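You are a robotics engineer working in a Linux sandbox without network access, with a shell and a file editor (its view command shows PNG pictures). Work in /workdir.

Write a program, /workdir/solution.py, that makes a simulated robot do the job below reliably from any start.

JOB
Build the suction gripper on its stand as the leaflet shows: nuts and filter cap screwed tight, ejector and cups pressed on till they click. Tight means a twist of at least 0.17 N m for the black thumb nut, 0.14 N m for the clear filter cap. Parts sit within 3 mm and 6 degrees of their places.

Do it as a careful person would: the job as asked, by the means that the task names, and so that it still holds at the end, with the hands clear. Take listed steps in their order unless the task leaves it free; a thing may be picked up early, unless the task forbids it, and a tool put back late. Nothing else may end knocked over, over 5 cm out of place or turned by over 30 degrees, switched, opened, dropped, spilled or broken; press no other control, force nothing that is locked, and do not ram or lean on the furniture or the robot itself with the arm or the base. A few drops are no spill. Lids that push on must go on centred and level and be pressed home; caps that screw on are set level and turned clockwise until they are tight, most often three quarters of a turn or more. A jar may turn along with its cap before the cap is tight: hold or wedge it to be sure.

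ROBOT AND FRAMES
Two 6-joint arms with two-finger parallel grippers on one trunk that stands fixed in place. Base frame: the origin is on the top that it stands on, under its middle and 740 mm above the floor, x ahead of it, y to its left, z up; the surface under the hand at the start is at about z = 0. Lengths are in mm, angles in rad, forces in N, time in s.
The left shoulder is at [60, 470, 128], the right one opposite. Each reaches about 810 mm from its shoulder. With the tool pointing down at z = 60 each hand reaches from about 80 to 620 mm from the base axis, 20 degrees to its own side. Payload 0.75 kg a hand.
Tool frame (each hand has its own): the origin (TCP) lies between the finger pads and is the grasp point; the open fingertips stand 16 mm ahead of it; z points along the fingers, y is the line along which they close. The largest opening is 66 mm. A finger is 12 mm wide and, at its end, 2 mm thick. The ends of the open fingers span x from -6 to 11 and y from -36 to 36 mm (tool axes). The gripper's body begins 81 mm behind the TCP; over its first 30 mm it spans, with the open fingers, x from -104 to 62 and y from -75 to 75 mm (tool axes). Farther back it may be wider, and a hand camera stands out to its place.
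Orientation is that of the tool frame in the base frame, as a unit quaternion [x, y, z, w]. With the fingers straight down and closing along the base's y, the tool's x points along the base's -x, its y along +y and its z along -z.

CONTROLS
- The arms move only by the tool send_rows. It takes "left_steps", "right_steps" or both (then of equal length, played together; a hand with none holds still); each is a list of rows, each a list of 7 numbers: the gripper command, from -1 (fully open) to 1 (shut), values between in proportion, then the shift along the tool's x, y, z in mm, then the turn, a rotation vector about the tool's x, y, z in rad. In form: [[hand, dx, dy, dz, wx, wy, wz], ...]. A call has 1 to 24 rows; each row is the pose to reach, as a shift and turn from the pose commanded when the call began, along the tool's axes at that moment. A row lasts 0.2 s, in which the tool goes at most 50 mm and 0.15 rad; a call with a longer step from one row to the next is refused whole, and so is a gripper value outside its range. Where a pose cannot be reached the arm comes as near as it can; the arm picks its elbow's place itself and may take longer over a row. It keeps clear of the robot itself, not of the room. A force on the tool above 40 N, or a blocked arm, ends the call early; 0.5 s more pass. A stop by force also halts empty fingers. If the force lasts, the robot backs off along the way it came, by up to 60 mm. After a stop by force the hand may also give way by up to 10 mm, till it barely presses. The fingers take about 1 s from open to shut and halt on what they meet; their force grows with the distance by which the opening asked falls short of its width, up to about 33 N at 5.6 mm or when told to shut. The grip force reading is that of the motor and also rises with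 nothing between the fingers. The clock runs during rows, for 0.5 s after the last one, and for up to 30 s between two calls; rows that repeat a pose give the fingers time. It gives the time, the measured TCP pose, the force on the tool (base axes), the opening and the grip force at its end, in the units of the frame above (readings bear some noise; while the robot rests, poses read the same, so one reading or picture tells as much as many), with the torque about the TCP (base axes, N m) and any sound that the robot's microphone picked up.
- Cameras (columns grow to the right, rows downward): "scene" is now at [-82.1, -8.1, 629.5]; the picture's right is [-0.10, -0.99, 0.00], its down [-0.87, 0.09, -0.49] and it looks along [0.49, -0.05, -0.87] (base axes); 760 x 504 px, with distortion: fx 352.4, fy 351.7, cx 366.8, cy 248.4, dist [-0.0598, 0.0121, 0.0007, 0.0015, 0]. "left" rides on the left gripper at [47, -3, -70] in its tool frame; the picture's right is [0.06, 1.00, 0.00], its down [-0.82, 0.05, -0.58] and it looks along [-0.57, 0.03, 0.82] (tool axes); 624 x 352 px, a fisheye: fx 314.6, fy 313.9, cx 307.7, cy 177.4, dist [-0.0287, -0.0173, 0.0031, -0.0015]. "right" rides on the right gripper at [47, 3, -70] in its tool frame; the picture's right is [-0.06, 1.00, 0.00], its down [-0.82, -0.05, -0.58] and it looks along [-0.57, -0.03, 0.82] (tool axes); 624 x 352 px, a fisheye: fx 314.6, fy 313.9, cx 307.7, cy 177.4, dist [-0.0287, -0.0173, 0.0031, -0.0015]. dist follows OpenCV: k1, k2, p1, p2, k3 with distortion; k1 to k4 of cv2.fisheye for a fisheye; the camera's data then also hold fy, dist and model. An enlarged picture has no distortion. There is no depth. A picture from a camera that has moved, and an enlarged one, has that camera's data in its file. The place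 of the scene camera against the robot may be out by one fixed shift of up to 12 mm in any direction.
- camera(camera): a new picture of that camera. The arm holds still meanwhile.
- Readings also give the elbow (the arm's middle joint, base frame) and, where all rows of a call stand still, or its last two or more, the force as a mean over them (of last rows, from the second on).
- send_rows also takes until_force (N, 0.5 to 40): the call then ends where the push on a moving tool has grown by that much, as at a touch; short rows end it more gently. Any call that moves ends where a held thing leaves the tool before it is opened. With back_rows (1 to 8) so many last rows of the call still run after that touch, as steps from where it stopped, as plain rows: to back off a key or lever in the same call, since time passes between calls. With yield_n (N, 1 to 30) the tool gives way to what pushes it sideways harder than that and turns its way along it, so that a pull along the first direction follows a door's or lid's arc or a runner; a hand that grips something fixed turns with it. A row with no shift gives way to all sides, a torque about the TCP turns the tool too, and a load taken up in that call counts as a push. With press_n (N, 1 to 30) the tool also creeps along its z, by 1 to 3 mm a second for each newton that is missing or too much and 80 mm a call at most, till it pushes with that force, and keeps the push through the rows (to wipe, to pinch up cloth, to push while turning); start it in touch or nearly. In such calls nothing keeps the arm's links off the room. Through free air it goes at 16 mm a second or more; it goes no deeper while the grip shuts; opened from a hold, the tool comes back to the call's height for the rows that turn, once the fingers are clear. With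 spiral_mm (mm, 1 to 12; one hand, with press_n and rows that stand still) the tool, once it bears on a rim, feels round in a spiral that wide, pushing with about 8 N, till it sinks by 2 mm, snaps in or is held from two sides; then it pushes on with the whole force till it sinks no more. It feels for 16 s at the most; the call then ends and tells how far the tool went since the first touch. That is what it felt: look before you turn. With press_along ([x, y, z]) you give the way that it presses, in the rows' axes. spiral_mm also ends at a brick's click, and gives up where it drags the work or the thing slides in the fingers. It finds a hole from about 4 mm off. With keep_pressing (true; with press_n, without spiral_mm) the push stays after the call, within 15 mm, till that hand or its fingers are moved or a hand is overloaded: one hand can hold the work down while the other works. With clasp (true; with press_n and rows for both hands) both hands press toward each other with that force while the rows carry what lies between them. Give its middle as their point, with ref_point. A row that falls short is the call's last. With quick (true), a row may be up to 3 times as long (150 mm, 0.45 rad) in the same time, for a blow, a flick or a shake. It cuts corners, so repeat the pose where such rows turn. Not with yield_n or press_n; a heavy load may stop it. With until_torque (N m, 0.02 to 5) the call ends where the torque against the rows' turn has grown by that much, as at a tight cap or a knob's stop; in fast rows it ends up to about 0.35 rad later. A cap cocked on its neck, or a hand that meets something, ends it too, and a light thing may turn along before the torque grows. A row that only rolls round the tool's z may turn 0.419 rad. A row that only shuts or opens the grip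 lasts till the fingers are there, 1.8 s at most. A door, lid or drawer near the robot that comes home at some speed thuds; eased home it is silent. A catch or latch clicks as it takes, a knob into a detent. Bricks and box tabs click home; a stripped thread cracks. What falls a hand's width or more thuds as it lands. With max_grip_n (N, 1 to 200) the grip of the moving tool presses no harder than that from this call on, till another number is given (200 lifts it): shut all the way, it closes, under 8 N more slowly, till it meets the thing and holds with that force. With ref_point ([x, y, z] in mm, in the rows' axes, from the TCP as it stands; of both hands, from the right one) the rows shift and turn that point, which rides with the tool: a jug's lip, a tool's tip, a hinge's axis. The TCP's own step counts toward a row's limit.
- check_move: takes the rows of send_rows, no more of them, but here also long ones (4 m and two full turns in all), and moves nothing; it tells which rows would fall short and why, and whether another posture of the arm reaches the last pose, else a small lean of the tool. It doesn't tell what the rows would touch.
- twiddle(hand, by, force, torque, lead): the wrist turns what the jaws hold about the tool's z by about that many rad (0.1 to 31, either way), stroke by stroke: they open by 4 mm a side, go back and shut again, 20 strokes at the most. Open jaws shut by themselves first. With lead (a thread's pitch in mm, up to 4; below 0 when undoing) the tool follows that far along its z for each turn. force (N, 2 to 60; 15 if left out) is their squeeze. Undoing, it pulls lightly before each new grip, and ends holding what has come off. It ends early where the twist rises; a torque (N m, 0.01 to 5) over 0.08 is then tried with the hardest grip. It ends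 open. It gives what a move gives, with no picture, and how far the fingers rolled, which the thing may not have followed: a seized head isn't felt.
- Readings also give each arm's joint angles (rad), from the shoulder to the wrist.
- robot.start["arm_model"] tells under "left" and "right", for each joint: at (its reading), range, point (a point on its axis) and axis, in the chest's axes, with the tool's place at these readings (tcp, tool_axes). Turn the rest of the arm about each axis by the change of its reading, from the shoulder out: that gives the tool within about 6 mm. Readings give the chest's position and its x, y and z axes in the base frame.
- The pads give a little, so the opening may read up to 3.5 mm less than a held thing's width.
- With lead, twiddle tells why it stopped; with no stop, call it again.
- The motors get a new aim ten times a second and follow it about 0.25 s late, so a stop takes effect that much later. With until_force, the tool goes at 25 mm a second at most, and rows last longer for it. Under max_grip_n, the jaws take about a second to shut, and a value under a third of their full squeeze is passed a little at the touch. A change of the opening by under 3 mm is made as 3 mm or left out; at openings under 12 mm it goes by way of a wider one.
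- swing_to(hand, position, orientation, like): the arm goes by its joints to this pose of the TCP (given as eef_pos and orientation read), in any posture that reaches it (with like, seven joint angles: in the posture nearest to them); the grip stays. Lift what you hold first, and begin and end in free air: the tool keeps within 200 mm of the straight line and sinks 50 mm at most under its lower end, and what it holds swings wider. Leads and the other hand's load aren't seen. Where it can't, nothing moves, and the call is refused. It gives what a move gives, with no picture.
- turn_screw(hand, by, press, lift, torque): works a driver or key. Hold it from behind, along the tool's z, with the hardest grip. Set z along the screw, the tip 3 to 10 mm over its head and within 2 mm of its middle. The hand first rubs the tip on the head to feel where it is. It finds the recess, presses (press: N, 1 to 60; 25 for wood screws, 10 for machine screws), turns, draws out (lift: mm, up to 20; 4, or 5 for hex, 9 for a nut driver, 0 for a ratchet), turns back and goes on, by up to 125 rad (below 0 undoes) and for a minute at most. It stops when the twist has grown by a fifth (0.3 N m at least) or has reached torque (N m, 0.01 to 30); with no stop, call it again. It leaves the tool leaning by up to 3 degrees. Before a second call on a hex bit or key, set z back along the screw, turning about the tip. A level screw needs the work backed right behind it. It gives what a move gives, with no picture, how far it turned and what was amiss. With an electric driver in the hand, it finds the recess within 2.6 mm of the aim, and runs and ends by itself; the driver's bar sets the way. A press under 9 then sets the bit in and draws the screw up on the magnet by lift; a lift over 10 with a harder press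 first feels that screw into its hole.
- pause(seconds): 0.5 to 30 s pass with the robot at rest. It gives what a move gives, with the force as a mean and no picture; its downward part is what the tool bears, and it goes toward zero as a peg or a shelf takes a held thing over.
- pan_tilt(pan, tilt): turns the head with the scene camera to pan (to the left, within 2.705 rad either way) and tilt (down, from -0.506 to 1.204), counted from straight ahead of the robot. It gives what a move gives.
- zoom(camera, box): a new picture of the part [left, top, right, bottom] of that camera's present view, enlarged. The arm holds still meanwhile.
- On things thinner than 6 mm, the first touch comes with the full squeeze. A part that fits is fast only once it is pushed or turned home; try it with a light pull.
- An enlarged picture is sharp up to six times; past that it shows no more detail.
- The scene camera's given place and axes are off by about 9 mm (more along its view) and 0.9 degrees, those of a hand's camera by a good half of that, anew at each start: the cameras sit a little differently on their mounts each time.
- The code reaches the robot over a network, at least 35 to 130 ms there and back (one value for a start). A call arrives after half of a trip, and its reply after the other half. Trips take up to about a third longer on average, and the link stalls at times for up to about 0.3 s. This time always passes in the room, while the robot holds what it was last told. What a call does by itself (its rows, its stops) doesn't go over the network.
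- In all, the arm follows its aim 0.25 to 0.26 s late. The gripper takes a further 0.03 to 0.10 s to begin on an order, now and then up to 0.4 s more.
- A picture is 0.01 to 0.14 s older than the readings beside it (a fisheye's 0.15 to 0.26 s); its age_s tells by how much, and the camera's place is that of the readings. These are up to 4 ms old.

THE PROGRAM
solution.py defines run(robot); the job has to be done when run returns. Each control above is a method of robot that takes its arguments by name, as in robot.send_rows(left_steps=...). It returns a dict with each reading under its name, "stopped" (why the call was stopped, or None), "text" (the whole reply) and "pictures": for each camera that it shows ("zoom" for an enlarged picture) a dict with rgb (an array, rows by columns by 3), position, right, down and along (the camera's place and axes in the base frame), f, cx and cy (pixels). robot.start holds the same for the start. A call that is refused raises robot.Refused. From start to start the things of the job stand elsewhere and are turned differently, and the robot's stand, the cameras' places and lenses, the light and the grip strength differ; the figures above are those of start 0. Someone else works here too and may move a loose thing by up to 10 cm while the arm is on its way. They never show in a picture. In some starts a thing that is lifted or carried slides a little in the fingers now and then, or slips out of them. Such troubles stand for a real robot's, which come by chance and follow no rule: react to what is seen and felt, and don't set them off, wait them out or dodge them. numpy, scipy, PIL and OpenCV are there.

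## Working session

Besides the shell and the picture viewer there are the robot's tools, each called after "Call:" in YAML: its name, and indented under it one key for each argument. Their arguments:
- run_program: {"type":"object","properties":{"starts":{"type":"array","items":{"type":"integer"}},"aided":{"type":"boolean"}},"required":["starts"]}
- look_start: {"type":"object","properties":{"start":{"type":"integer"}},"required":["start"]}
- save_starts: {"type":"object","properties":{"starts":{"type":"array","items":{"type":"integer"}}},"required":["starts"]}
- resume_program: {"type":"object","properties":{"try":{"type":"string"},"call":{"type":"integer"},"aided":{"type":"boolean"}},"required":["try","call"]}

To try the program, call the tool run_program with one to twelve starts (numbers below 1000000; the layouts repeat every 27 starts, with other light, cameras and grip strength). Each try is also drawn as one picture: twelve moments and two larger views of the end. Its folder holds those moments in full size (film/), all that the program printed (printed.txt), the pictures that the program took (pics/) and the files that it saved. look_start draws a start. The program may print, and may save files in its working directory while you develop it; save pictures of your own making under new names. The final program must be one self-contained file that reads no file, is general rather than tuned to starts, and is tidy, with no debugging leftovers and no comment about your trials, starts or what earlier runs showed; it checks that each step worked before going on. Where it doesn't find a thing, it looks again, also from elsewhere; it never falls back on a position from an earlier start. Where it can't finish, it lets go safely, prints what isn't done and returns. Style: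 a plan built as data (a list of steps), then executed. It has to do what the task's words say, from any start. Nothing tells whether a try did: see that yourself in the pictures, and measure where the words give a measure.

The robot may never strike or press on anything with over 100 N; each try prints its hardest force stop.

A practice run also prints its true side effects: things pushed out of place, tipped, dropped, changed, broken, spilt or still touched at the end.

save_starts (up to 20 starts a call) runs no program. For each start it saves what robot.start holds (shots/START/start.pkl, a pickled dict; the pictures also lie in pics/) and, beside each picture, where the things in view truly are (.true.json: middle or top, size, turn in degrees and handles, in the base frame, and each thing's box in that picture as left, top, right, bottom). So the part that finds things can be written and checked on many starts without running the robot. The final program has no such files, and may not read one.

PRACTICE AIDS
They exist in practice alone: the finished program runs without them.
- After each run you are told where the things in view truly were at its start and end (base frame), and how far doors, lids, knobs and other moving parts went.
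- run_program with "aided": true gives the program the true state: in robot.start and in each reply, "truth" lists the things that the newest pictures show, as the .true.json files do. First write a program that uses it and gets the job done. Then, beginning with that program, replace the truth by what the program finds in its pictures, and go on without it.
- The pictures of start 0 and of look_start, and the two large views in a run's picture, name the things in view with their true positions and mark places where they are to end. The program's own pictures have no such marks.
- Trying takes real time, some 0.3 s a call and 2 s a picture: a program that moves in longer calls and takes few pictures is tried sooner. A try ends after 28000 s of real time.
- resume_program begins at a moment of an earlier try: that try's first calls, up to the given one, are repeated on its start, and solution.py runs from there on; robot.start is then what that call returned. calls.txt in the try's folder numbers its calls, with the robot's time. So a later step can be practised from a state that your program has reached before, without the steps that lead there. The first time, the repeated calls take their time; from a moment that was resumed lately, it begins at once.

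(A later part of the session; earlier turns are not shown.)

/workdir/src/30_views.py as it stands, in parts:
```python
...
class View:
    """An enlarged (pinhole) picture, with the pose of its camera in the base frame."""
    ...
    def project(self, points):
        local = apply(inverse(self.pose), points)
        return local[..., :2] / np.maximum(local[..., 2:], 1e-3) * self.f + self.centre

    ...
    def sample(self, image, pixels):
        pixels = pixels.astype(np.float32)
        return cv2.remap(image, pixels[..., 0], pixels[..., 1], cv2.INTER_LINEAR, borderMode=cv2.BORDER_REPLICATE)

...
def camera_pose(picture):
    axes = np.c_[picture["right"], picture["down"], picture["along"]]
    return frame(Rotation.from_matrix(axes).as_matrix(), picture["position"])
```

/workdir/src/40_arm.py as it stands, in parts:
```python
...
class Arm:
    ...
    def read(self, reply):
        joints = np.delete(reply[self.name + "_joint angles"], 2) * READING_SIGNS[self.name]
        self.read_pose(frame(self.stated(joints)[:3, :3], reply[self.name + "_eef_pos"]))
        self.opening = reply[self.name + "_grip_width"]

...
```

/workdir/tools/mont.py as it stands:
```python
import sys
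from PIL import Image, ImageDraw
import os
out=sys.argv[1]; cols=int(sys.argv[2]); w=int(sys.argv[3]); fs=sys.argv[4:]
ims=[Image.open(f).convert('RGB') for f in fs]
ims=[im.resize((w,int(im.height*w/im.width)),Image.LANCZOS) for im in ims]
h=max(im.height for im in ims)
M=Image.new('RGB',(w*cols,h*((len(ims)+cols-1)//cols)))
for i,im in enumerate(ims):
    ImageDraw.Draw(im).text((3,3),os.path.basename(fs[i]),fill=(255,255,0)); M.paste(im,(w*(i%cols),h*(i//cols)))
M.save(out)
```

View /tmp/a.png

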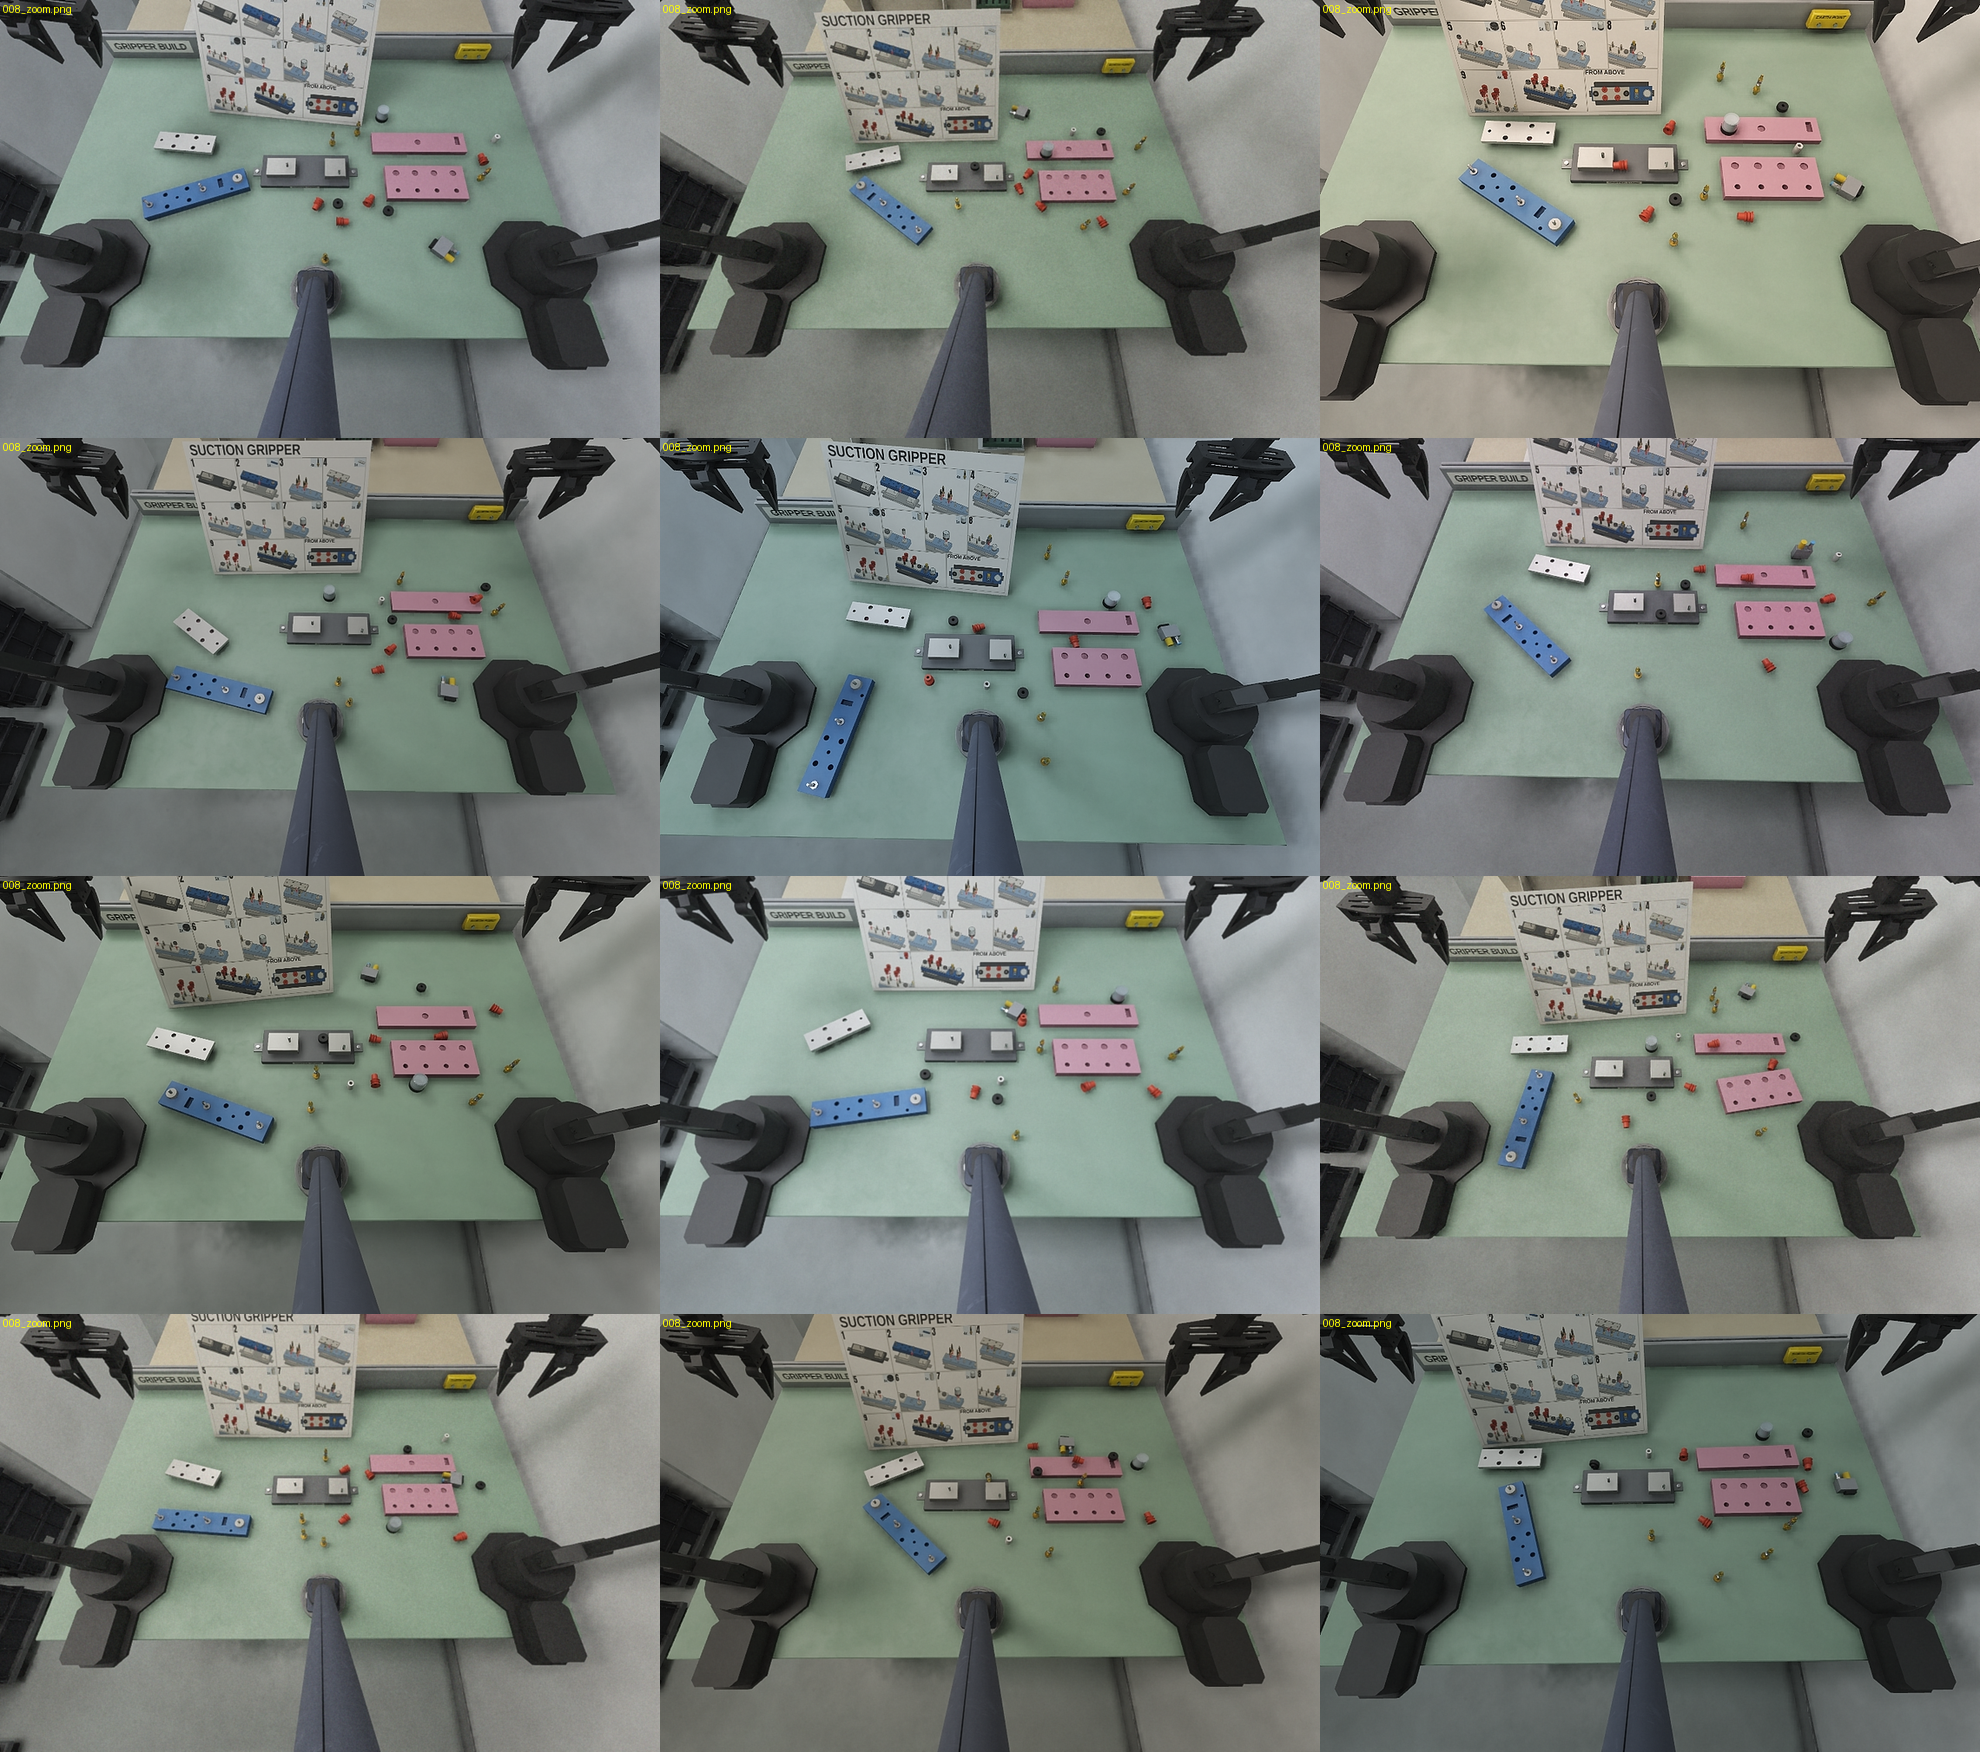

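```bash
cd /workdir; python tools/mont.py /tmp/a.png 4 500 $(for n in 009 010 011 012 013 014 015 016 017 018 019 020 021 022 023 024; do echo runs/013_start12/pics/${n}_zoom.png; done); python tools/mont.py /tmp/b.png 4 480 $(for n in 026 027 030 031 033 034 038 039 042 043 045 046; do echo runs/013_start12/pics/${n}_zoom.png; done); cat shots/12/pics/000_scene.true.json | head -50; cat runs/013_start12/pics/009_zoom.json; cat runs/013_start12/pics/007_scene.json
```

```text
{"time_s": 0.0, "things": [{"name": "blue manifold", "centre": [189.0, 180.0, 23.0], "size": [242.0, 56.0, 46.0], "yaw": 46.0, "tilt": 0, "foot_top_z": [0.0, 46.0], "box": [213, 248, 318, 350]}, {"name": "keeper plate", "centre": [370.0, 222.0, 16.0], "size": [148.0, 52.0, 8.0], "yaw": -63.0, "tilt": 0, "foot_top_z": [12.0, 20.0], "box": [215, 195, 289, 242]}, {"name": "white filter", "centre": [166.0, -71.0, 11.0], "size": [14.0, 14.0, 22.0], "yaw": -152.0, "tilt": 0, "foot_top_z": [0.0, 22.0], "box": [391, 296, 399, 307]}, {"name": "brass plunger", "centre": [339.0, -26.0, 18.0], "size": [16.0, 16.0, 55.0], "yaw": -20.0, "tilt": 57, "foot_top_z": [-5.0, 41.0], "box": [363, 217, 370, 231]}, {"name": "brass plunger", "centre": [232.0, -140.0, 28.0], "size": [16.0, 16.0, 55.0], "yaw": 169.0, "tilt": 0, "foot_top_z": [0.0, 55.0], "box": [423, 256, 432, 272]}, {"name": "brass plunger", "centre": [131.0, -160.0, 28.0], "size": [16.0, 16.0, 55.0], "yaw": 178.0, "tilt": 0, "foot_top_z": [0.0, 55.0], "box": [441, 307, 451, 321]}, {"name": "brass plunger", "centre": [326.0, -265.0, 28.0], "size": [16.0, 16.0, 55.0], "yaw": 79.0, "tilt": 0, "foot_top_z": [0.0, 55.0], "box": [474, 215, 486, 232]}, {"name": "black thumb nut", "centre": [403.0, -361.0, 22.0], "size": [24.0, 24.0, 15.0], "yaw": 128.0, "tilt": 0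, "foot_top_z": [14.0, 29.0], "box": [508, 189, 520, 199]}, {"name": "black thumb nut", "centre": [355.0, -154.0, 22.0], "size": [24.0, 24.0, 15.0], "yaw": 100.0, "tilt": 0, "foot_top_z": [14.0, 29.0], "box": [420, 208, 432, 220]}, {"name": "clear filter cap", "centre": [390.0, -432.0, 18.0], "size": [33.0, 33.0, 36.0], "yaw": -42.0, "tilt": 0, "foot_top_z": [0.0, 36.0], "box": [535, 189, 556, 210]}, {"name": "vacuum ejector", "centre": [456.0, -247.0, 9.0], "size": [18.0, 40.0, 56.0], "yaw": 165.0, "tilt": 90, "foot_top_z": [0.0, 18.0], "box": [448, 171, 468, 194]}, {"name": "red suction cup", "centre": [450.0, -152.0, 10.0], "size": [22.0, 22.0, 27.0], "yaw": -37.0, "tilt": 88, "foot_top_z": [-2.0, 22.0], "box": [412, 180, 426, 190]}, {"name": "red suction cup", "centre": [214.0, -37.0, 10.0], "size": [22.0, 22.0, 27.0], "yaw": 60.0, "tilt": 88, "foot_top_z": [-1.0, 22.0], "box": [368, 273, 384, 287]}, {"name": "red suction cup", "centre": [225.0, -419.0, 10.0], "size": [22.0, 22.0, 27.0], "yaw": 11.0, "tilt": 88, "foot_top_z": [-1.0, 22.0], "box": [556, 258, 572, 274]}, {"name": "red suction cup", "centre": [391.0, -266.0, 24.0], "size": [22.0, 22.0, 27.0], "yaw": -36.0, "tilt": 88, "foot_top_z": [11.0, 37.0], "box": [466, 193, 481, 204]}, {"name": "fittings holder", "centre": [380.0, -260.0, 7.0], "size": [240.0, 60.0, 14.0], "yaw": -90.0, "tilt": 0, "foot_top_z": [0.0, 14.0], "box": [415, 194, 527, 223]}]}{"position": [-90.3, -0.0, 622.4], "right": [-0.001, -1.0, 0.0], "down": [-0.9128, 0.0009, -0.4085], "along": [0.4085, -0.0004, -0.9128], "f": 1023.7, "cx": 1052.8, "cy": 672.2, "age_s": 0.035}{"position": [-90.3, -0.0, 622.4], "right": [-0.001, -1.0, 0.0], "down": [-0.9128, 0.001, -0.4085], "along": [0.4085, -0.0004, -0.9128], "f": 341.1, "cx": 366.8, "cy": 248.4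, "fy": 340.4, "dist": [-0.0598, 0.0121, 0.0007, 0.0015, 0], "model": "radial", "age_s": 0.035}
```

View /tmp/a.png

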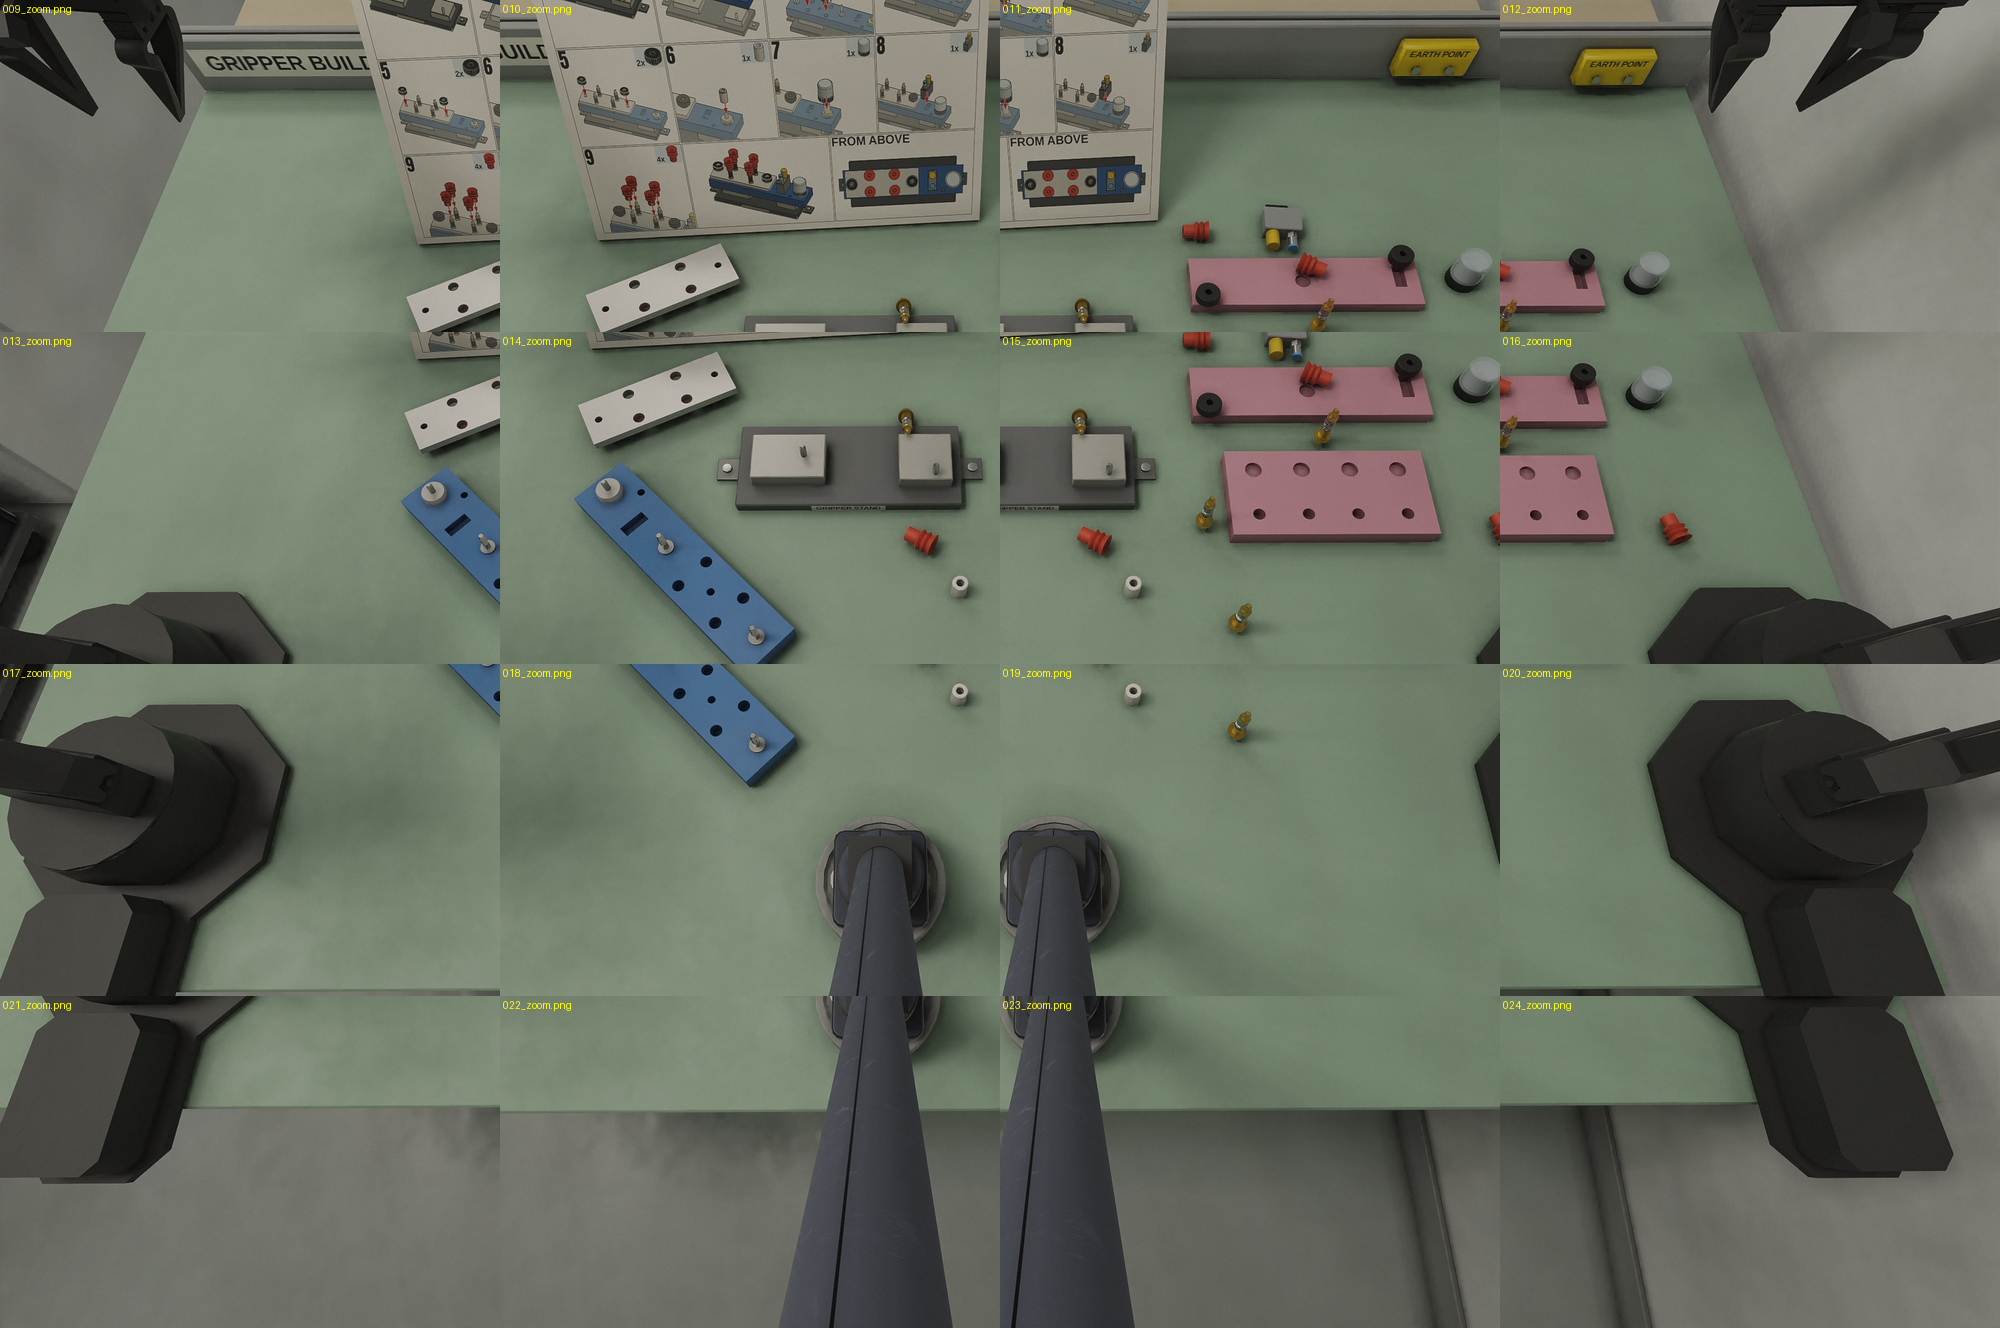

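View /tmp/b.png

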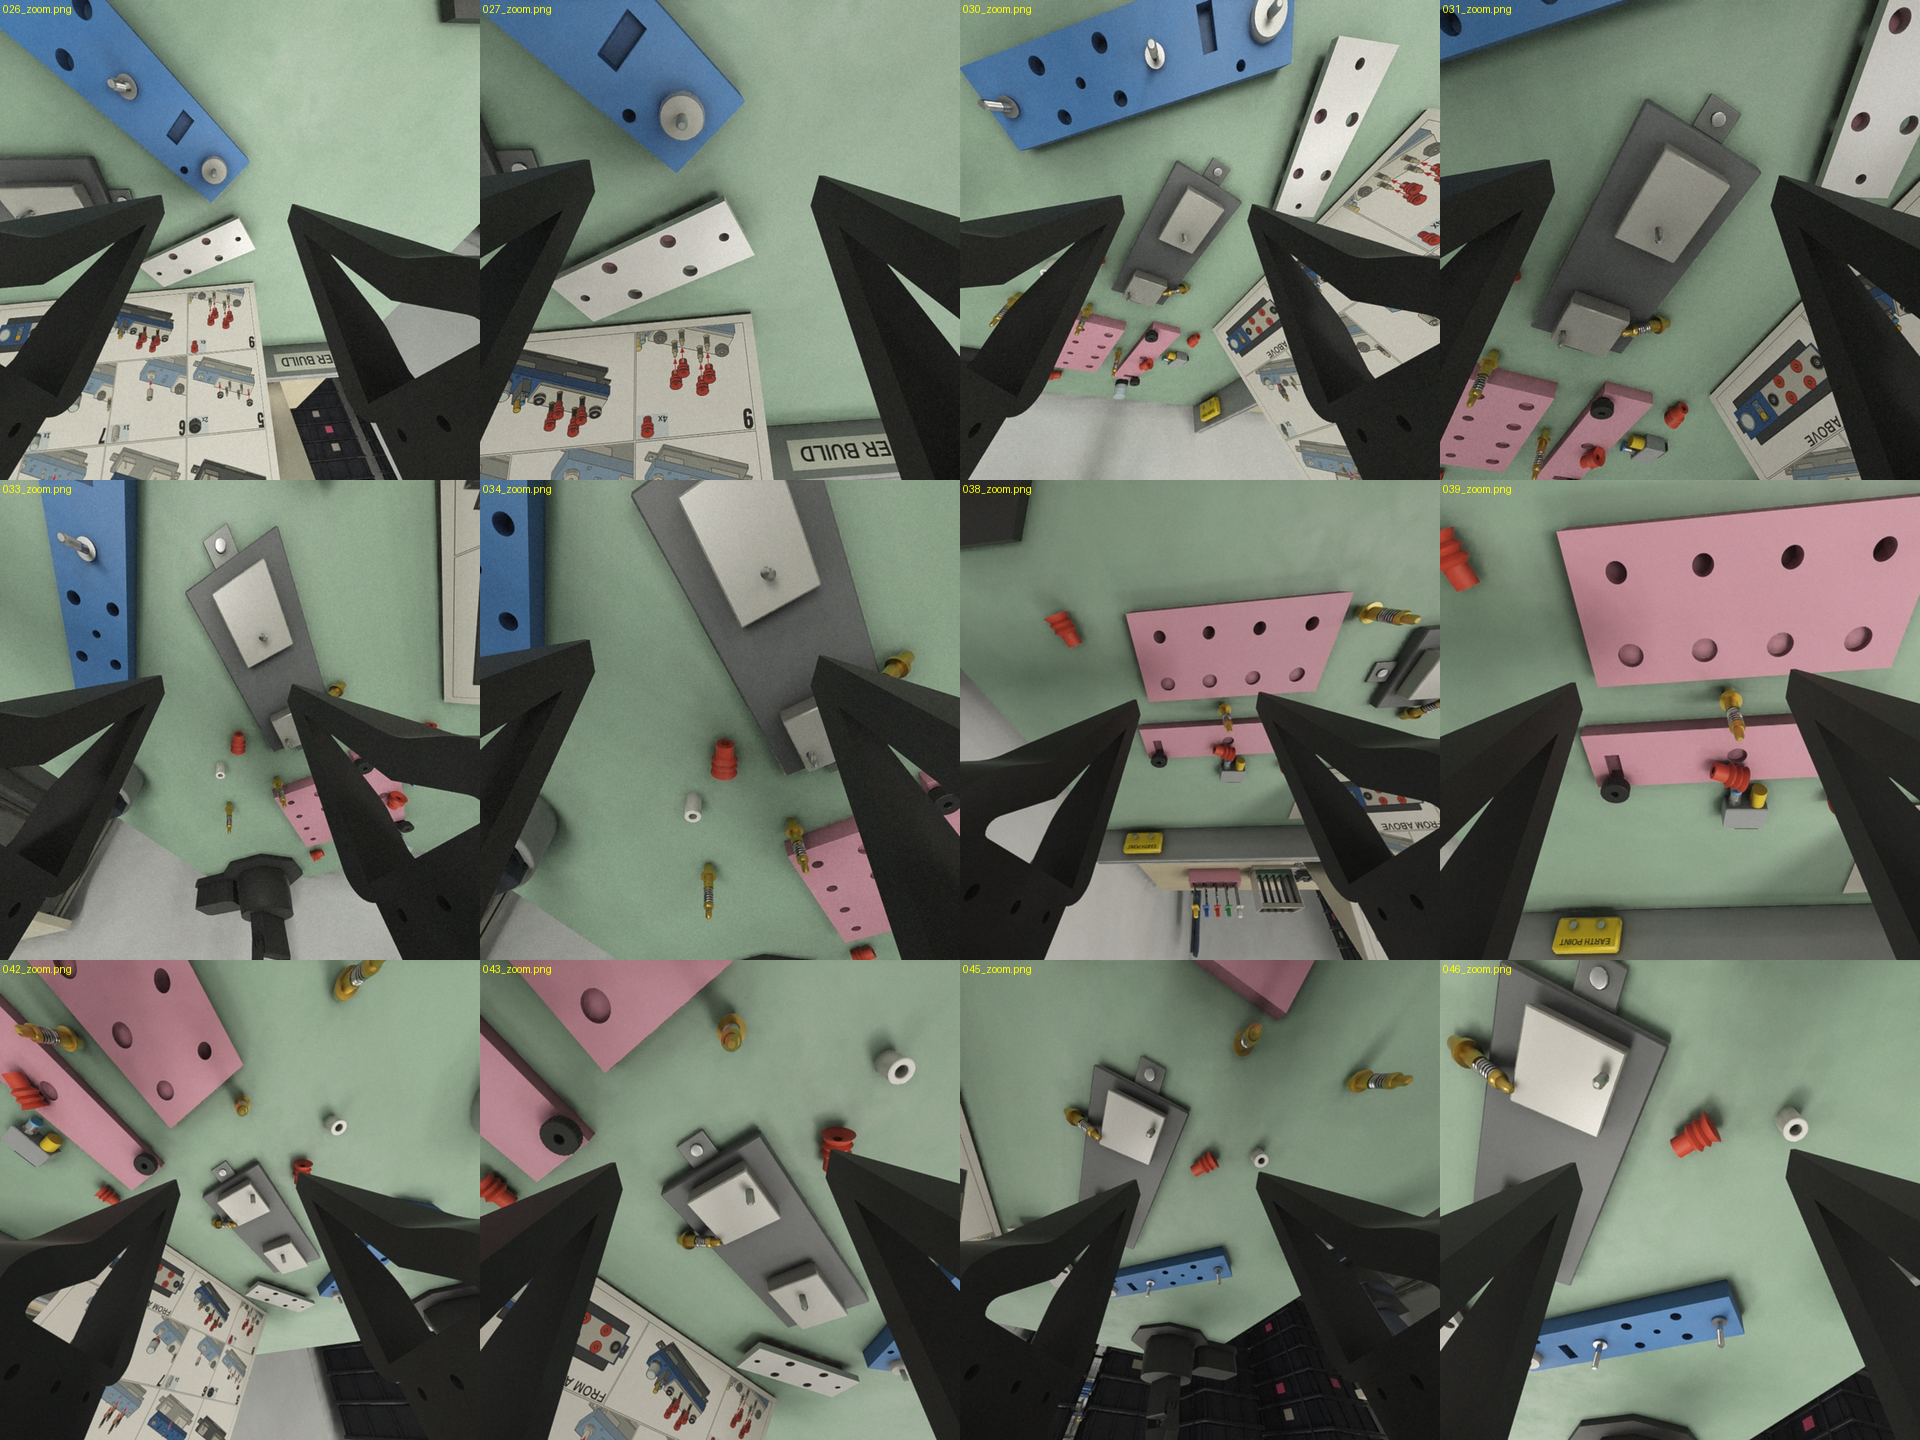

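```bash
cd /workdir; cat tools/c1.py tools/c2.py; for n in 008 009 010 011 012 013 017 024 026 027; do cat runs/013_start12/pics/${n}_zoom.json; echo; done; python - <<'E'
import json
for s in range(14):
    t=json.load(open(f'/workdir/shots/{s}/pics/000_scene.true.json'))['things']
    for c in ('left','right'): t+=json.load(open(f'/workdir/shots/{s}/pics/000_{c}.true.json'))['things']
    d={(x['name'],tuple(x['centre'])):x for x in t}
    print(s,[(k[0],k[1],v['yaw']) for k,v in d.items() if k[0].split()[-1] in('stand','leaflet','holder','rest')], set(k[0] for k in d)-{'blue manifold','keeper plate','white filter','brass plunger','black thumb nut','clear filter cap','vacuum ejector','red suction cup'})
E
```

```text
exec(open('/workdir/tools/measure.py').read())
exec(open('/workdir/src/kin0.py').read().replace('def frame','def _frame'))
def grain(v,blur):
    if blur not in v.maps:
        gx,gy=(cv2.Sobel(v.tone,cv2.CV_32F,a,b,scale=1/8) for a,b in((1,0),(0,1)))
        xx,yy,xy=(gx*gx).sum(2),(gy*gy).sum(2),(gx*gy).sum(2)
        F=np.dstack([xx-yy,2*xy])/(xx+yy+0.15**2)[...,None]
        v.maps[blur]=cv2.GaussianBlur(F,(0,0),blur)*max(1,blur/2)
    return v.maps[blur]
def scan(v,bodies,span=7,step=0.7):
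    E=[(apply(b.pose,e[0]),e[2]) for b in bodies for e in [v.edges(b,bodies,8)] if len(e[0])]
    P=apply(inverse(v.pose),np.vstack([e[0] for e in E])); n=np.vstack([e[1] for e in E])
    g=np.arange(-span,span+.01,step); W=np.array([(a,b,c) for a in g for b in g for c in np.arange(-span,span+.1,1.75)])*DEGREE
    R=Rotation.from_rotvec(W).as_matrix(); L=P@R; px=L[...,:2]/L[...,2:]*v.f+v.centre
    F=v.sample(grain(v,3),px); sc=((F[...,0]*(n[:,0]**2-n[:,1]**2)+F[...,1]*2*n[:,0]*n[:,1])*v.holds(px)).mean(1)
    v.pose=v.pose@frame(R[sc.argmax()]); return sc.max()
def fingers(w):
    return Shape(*[Prism([(x,s*(y+w/2),z) for x,y,z in[(-3.5,0,16),(6.2,0,16),(-3.5,1.1,16),(6.2,1.1,16),(-26,6,-51),(20,6,-51),(-26,30,-51),(20,30,-51)]]) for s in(1,-1)],spacing=8)
def nominal(s):
    al=unit([-0.574,-0.034*s,0.818]); r=np.array([-0.06*s,1,0.]); r=unit(r-al*(r@al)); return frame(np.c_[r,np.cross(al,r),al],(47,3*s,-70))
if __name__=='__main__':
  _,poses,_=pickle.load(open('/workdir/tools/m2.pkl','rb'))
  B=[Body(s,poses[n]) for n,s in dict(man=MANIFOLD,kee=KEEPER,sta=STAND,ft=LONG_TRAY,pt=WIDE_TRAY).items()]
  out={}; ims=[]
  for run,h,s,dm in(('009_start0','left',-1,(0,-2.5,4.2)),('010_start0','right',1,(0.4,-1.8,4))):
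    E=load_pics(run); out[h]=[]
    for i,e in E.items():
        if not(e['note']=='cal' or e['note'].startswith('dith')): continue
        v=mkview(e); v.covers=[Body(fingers(64),v.pose@inverse(shift(*dm)@nominal(s)))]
        sc=scan(v,B); m,H=fit([v],B,{v:stiffness((15,15,15,3,3,3))},reaches=(16,10,6,4,2))
        C=np.sqrt(np.diag(np.linalg.inv(H)))*[1,1,1,57,57,57]
        print(h,i,'%.2f'%sc,np.array([m[b] for b in B]),gap(v.pose,campose(e['meta']))*[1,1,1,57,57,57],C)
        out[h].append(dict(i=i,note=e['note'],pose=v.pose,H=H,q=readq(e['r'],h),qc=e['qc'][h],m=max(m.values()),e=e))
        if e['note']=='cal' and i%4==0: ims.append(overlay(v,B))
  pickle.dump(out,open('/workdir/tools/c1.pkl','wb')); montage(ims[:8],4,w=470)
__name__='x'
exec(open('/workdir/tools/c1.py').read())
from scipy.optimize import least_squares
D=pickle.load(open('/workdir/tools/c1.pkl','rb'))
def torque(h,q):
    T,P,A=chain(h,q); pts=[(P[1]+P[2])/2,(P[2]+P[3])/2,apply(T,(10,0,-115))]; m=[0.8,0.75,0.75]; first=[2,3,6]
    return np.array([sum(np.cross(p-P[j],[0,0,-9.81*mm])@A[j]/1000 for p,mm,f in zip(pts,m,first) if j<f) for j in range(6)])
for h,s,dm in(('left',-1,(0,-2.5,4.2)),('right',1,(0.4,-1.8,4))):
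    d=D[h]; M0=shift(*dm)@nominal(s)
    def model(x,e): return frame(rot(x[15:18]/1000),x[12:15])@fk(h,e['q']+x[:6]/1000+x[6:12]/1000*torque(h,e['q']))@nudged(np.eye(4),x[18:24]*[1,1,1,.001,.001,.001])@M0
    sp=np.r_[[40]*6,[10]*6,[2,2,1],[1,1,2],[2]*3,[8]*3]
    f=lambda x:np.concatenate([x/sp]+[gap(e['pose'],model(x,e))/[1.5,1.5,1.5,.008,.008,.008] for e in d if e['note']=='cal' or e['i']%8==0],)
    x=least_squares(f,np.zeros(24),loss='cauchy').x; print(h,'off',x[:6],'flex',x[6:12],'base',x[12:18],'mount',x[18:])
    prev=None
    for e in d:
        g=gap(e['pose'],model(x,e)); T=e['pose']@inverse(nudged(np.eye(4),x[18:24]*[1,1,1,.001,.001,.001])@M0); T=inverse(frame(rot(x[15:18]/1000),x[12:15]))@T
        dq=(ik(h,T,e['q'])-e['q'])*1000-x[:6]-x[6:12]*torque(h,e['q'])
        if e['note']=='cal' or e['i']%4==0: print(e['i'],(g*[1,1,1,57,57,57]).round(1),end=' | ')
{"position": [-90.3, -0.0, 622.4], "right": [-0.001, -1.0, 0.0], "down": [-0.9128, 0.0009, -0.4085], "along": [0.4085, -0.0004, -0.9128], "f": 315.3, "cx": 369.0, "cy": 249.3, "age_s": 0.045}
{"position": [-90.3, -0.0, 622.4], "right": [-0.001, -1.0, 0.0], "down": [-0.9128, 0.0009, -0.4085], "along": [0.4085, -0.0004, -0.9128], "f": 1023.7, "cx": 1052.8, "cy": 672.2, "age_s": 0.035}
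{"position": [-90.3, -0.0, 622.4], "right": [-0.001, -1.0, 0.0], "down": [-0.9128, 0.0009, -0.4085], "along": [0.4085, -0.0004, -0.9128], "f": 1064.7, "cx": 582.8, "cy": 678.2, "age_s": 0.045}
{"position": [-90.3, -0.0, 622.4], "right": [-0.001, -1.0, 0.0], "down": [-0.9128, 0.0009, -0.4085], "along": [0.4085, -0.0004, -0.9128], "f": 1063.6, "cx": 94.1, "cy": 678.0, "age_s": 0.045}
{"position": [-90.3, -0.0, 622.4], "right": [-0.001, -1.0, 0.0], "down": [-0.9128, 0.0009, -0.4085], "along": [0.4085, -0.0004, -0.9128], "f": 1028.4, "cx": -374.4, "cy": 673.4, "age_s": 0.031}
{"position": [-90.3, -0.0, 622.4], "right": [-0.001, -1.0, 0.0], "down": [-0.9128, 0.0009, -0.4085], "along": [0.4085, -0.0004, -0.9128], "f": 1039.4, "cx": 1056.7, "cy": 346.9, "age_s": 0.031}
{"position": [-90.3, -0.0, 622.4], "right": [-0.001, -1.0, 0.0], "down": [-0.9128, 0.0009, -0.4085], "along": [0.4085, -0.0004, -0.9128], "f": 1035.3, "cx": 1055.6, "cy": 13.6, "age_s": 0.031}
{"position": [-90.3, -0.0, 622.4], "right": [-0.001, -1.0, 0.0], "down": [-0.9128, 0.0009, -0.4085], "along": [0.4085, -0.0004, -0.9128], "f": 1015.9, "cx": -366.5, "cy": -303.5, "age_s": 0.041}
{"position": [203.1, 252.3, 198.0], "right": [-0.061, 0.9981, 0.0015], "down": [0.8141, 0.0489, 0.5785], "along": [0.5774, 0.0365, -0.8156], "f": 229.2, "cx": 300.4, "cy": 314.6, "age_s": 0.191}
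{"position": [203.1, 252.3, 198.0], "right": [-0.061, 0.9981, 0.0015], "down": [0.8141, 0.0489, 0.5785], "along": [0.5774, 0.0365, -0.8156], "f": 403.8, "cx": 301.4, "cy": 315.1, "age_s": 0.201}
0 [('keeper rest', (372.0, 337.0, 6.0), -95.0)] {'keeper rest'}
1 [('fittings holder', (380.0, -260.0, 7.0), -90.0)] {'fittings holder'}
2 [('leaflet', (515.0, 166.0, 133.0), -89.0)] {'leaflet'}
3 [('leaflet', (520.0, 101.0, 133.0), -88.0)] {'leaflet'}
4 [('keeper rest', (286.0, 254.0, 6.0), -98.0)] {'keeper rest'}
5 [('plunger holder', (260.0, -310.0, 9.0), -90.0)] {'plunger holder'}
6 [('plunger holder', (260.0, -260.0, 9.0), -90.0)] {'plunger holder'}
7 [('keeper rest', (391.0, 290.0, 6.0), -69.0)] {'keeper rest'}
8 [('fittings holder', (380.0, -260.0, 7.0), -90.0)] {'fittings holder'}
9 [('fittings holder', (330.0, -260.0, 7.0), -90.0)] {'fittings holder'}
10 [('plunger holder', (259.0, -266.0, 9.0), -90.0)] {'plunger holder'}
11 [('fittings holder', (380.0, -260.0, 7.0), -90.0)] {'fittings holder'}
12 [('fittings holder', (380.0, -260.0, 7.0), -90.0)] {'fittings holder'}
13 [('keeper rest', (374.0, 314.0, 6.0), -90.0)] {'keeper rest'}
```

```bash
cd /workdir; cat > tools/rec.py <<'E'
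# loads a run's records, with pictures
import pickle, glob, json, os, cv2, numpy as np
def load_run(run, rgb=True):
    d=f'/workdir/runs/{run}'; f=open(d+'/rec.pkl','rb'); start=pickle.load(f); calls=[]
    while True:
        try: calls.append(pickle.load(f))
        except Exception: break
    files=sorted(x for x in glob.glob(d+'/pics/*.png') if not os.path.basename(x).startswith('000'))
    k=0
    for n,name,kw,r in calls:
        for key,p in r['pictures'].items():
            if k<len(files):
                p['file']=files[k]
                if rgb: p['rgb']=cv2.imread(files[k])[:,:,::-1]
            k+=1
    return start,calls
def truth(s):
    t=[]
    for c in ('scene','left','right'): t+=json.load(open(f'/workdir/shots/{s%27}/pics/000_{c}.true.json'))['things']
    return list({(x['name'],tuple(x['centre'])):x for x in t}.values())
E
python - <<'E'
exec(open('/workdir/tools/lib.py').read()); exec(open('/workdir/tools/rec.py').read())
def stitched(pictures,f=1100.):
    spans=np.array([[(np.array(c)-[p['cx'],p['cy']])/p['f']*f for c in ((0,0),np.array(p['rgb'].shape[1::-1])-1)] for p in pictures])
    low=spans[:,0].min(0); size=(spans[:,1].max(0)-low).astype(int)
    canvas=np.zeros((size[1],size[0],3),np.uint8)
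    for p,(a,_) in zip(pictures,spans):
        k=f/p['f']; cv2.warpAffine(p['rgb'],np.array([[k,0,a[0]-low[0]],[0,k,a[1]-low[1]]]),tuple(size),canvas,cv2.INTER_LINEAR,cv2.BORDER_TRANSPARENT)
    return dict(pictures[0],rgb=canvas,f=f,cx=-low[0],cy=-low[1])
for s in (0,1,2,3,4,5,6,8,9,11,12,13):
    st,C=load_run(f'013_start{s}'); P=[c[3]['pictures']['zoom'] for c in C if c[1]=='zoom']
    p=stitched(P[1:17]); v=View(p,camera_pose(p))
    g=np.stack(np.meshgrid(np.arange(0,400,10),np.arange(-400,400,10),[0]),-1).reshape(-1,3)
    col=np.median(v.sample(v.rgb,v.project(g)[None])[0],0)
    # colours of things
    out=[]
    for t in truth(s):
        if t['name'] in('keeper plate',): 
            c=np.array(t['centre'])+[0,0,4]; out.append(v.sample(v.rgb,v.project(c[None])[None])[0,0])
    hv=[np.median(q['rgb'][:200].reshape(-1,3),0) for q in (P[17],P[23])]
    print(s,v.size,col,np.log(col/col[1]),out,np.log(out[0]/col),hv)
    pickle.dump(p,open(f'/tmp/mos{s}.pkl','wb'))
E
```

```text
0 [2276 1544] [121.95 138.51 132.97] [-0.13  0.   -0.04] [array([189.78, 190.69, 191.19], dtype=float32)] [0.44 0.32 0.36] [array([ 99., 119., 122.]), array([116., 135., 124.])]
1 [2500 1698] [135.5  150.5  134.65] [-0.11  0.   -0.11] [array([201.86, 199.2 , 194.51], dtype=float32)] [0.4  0.28 0.37] [array([139., 155., 144.]), array([131., 150., 134.])]
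2 [1843 1250] [164.68 170.09 149.09] [-0.03  0.   -0.13] [array([235.15, 224.94, 210.16], dtype=float32)] [0.36 0.28 0.34] [array([164., 187., 177.]), array([132., 143., 127.])]
3 [2376 1613] [118.88 135.72 125.8 ] [-0.13  0.   -0.08] [array([169.66, 169.49, 167.74], dtype=float32)] [0.36 0.22 0.29] [array([153., 188., 174.]), array([137., 146., 140.])]
4 [2192 1487] [116.34 140.   138.  ] [-0.19  0.   -0.01] [array([186.27, 195.03, 202.03], dtype=float32)] [0.47 0.33 0.38] [array([125., 141., 127.]), array([143., 135., 143.])]
5 [2201 1493] [135.51 150.97 143.11] [-0.11  0.   -0.05] [array([100.94, 107.4 , 102.55], dtype=float32)] [-0.29 -0.34 -0.33] [array([118., 134., 133.]), array([111., 128., 119.])]
6 [2146 1455] [119.88 135.21 121.42] [-0.12  0.   -0.11] [array([206.  , 205.  , 200.77], dtype=float32)] [0.54 0.42 0.5 ] [array([134., 156., 138.]), array([125., 148., 132.])]
8 [2125 1441] [139.28 160.66 152.49] [-0.14  0.   -0.05] [array([194.9 , 197.41, 198.94], dtype=float32)] [0.34 0.21 0.27] [array([117., 143., 147.]), array([137., 155., 150.])]
9 [2427 1647] [140.53 152.43 139.41] [-0.08  0.   -0.09] [array([209.41, 212.23, 208.84], dtype=float32)] [0.4  0.33 0.4 ] [array([160., 175., 156.]), array([164., 149., 152.])]
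11 [2549 1732] [138.45 153.84 136.74] [-0.11  0.   -0.12] [array([205.12, 200.39, 192.54], dtype=float32)] [0.39 0.26 0.34] [array([121., 144., 150.]), array([124., 140., 128.])]
12 [2358 1600] [114.88 126.58 110.13] [-0.1   0.   -0.14] [array([183.06, 178.94, 169.94], dtype=float32)] [0.47 0.35 0.43] [array([154., 177., 162.]), array([126., 140., 122.])]
13 [2157 1462] [100.37 117.   108.03] [-0.15  0.   -0.08] [array([162.  , 164.32, 162.  ], dtype=float32)] [0.48 0.34 0.41] [array([127., 151., 138.]), array([126., 143., 128.])]
```

```bash
cd /workdir; python - <<'E'
import cv2, pickle, numpy as np
im=cv2.imread('runs/013_start12/pics/019_zoom.png')[:,:,::-1]; print(im[200,600], im[100,400], im.shape)
p=pickle.load(open('/tmp/mos12.pkl','rb')); cv2.imwrite('/tmp/a.png',p['rgb'][200:1100,400:2100,::-1])
E
```

```text
[110 126 105] [104 119  99] (505, 760, 3)
```

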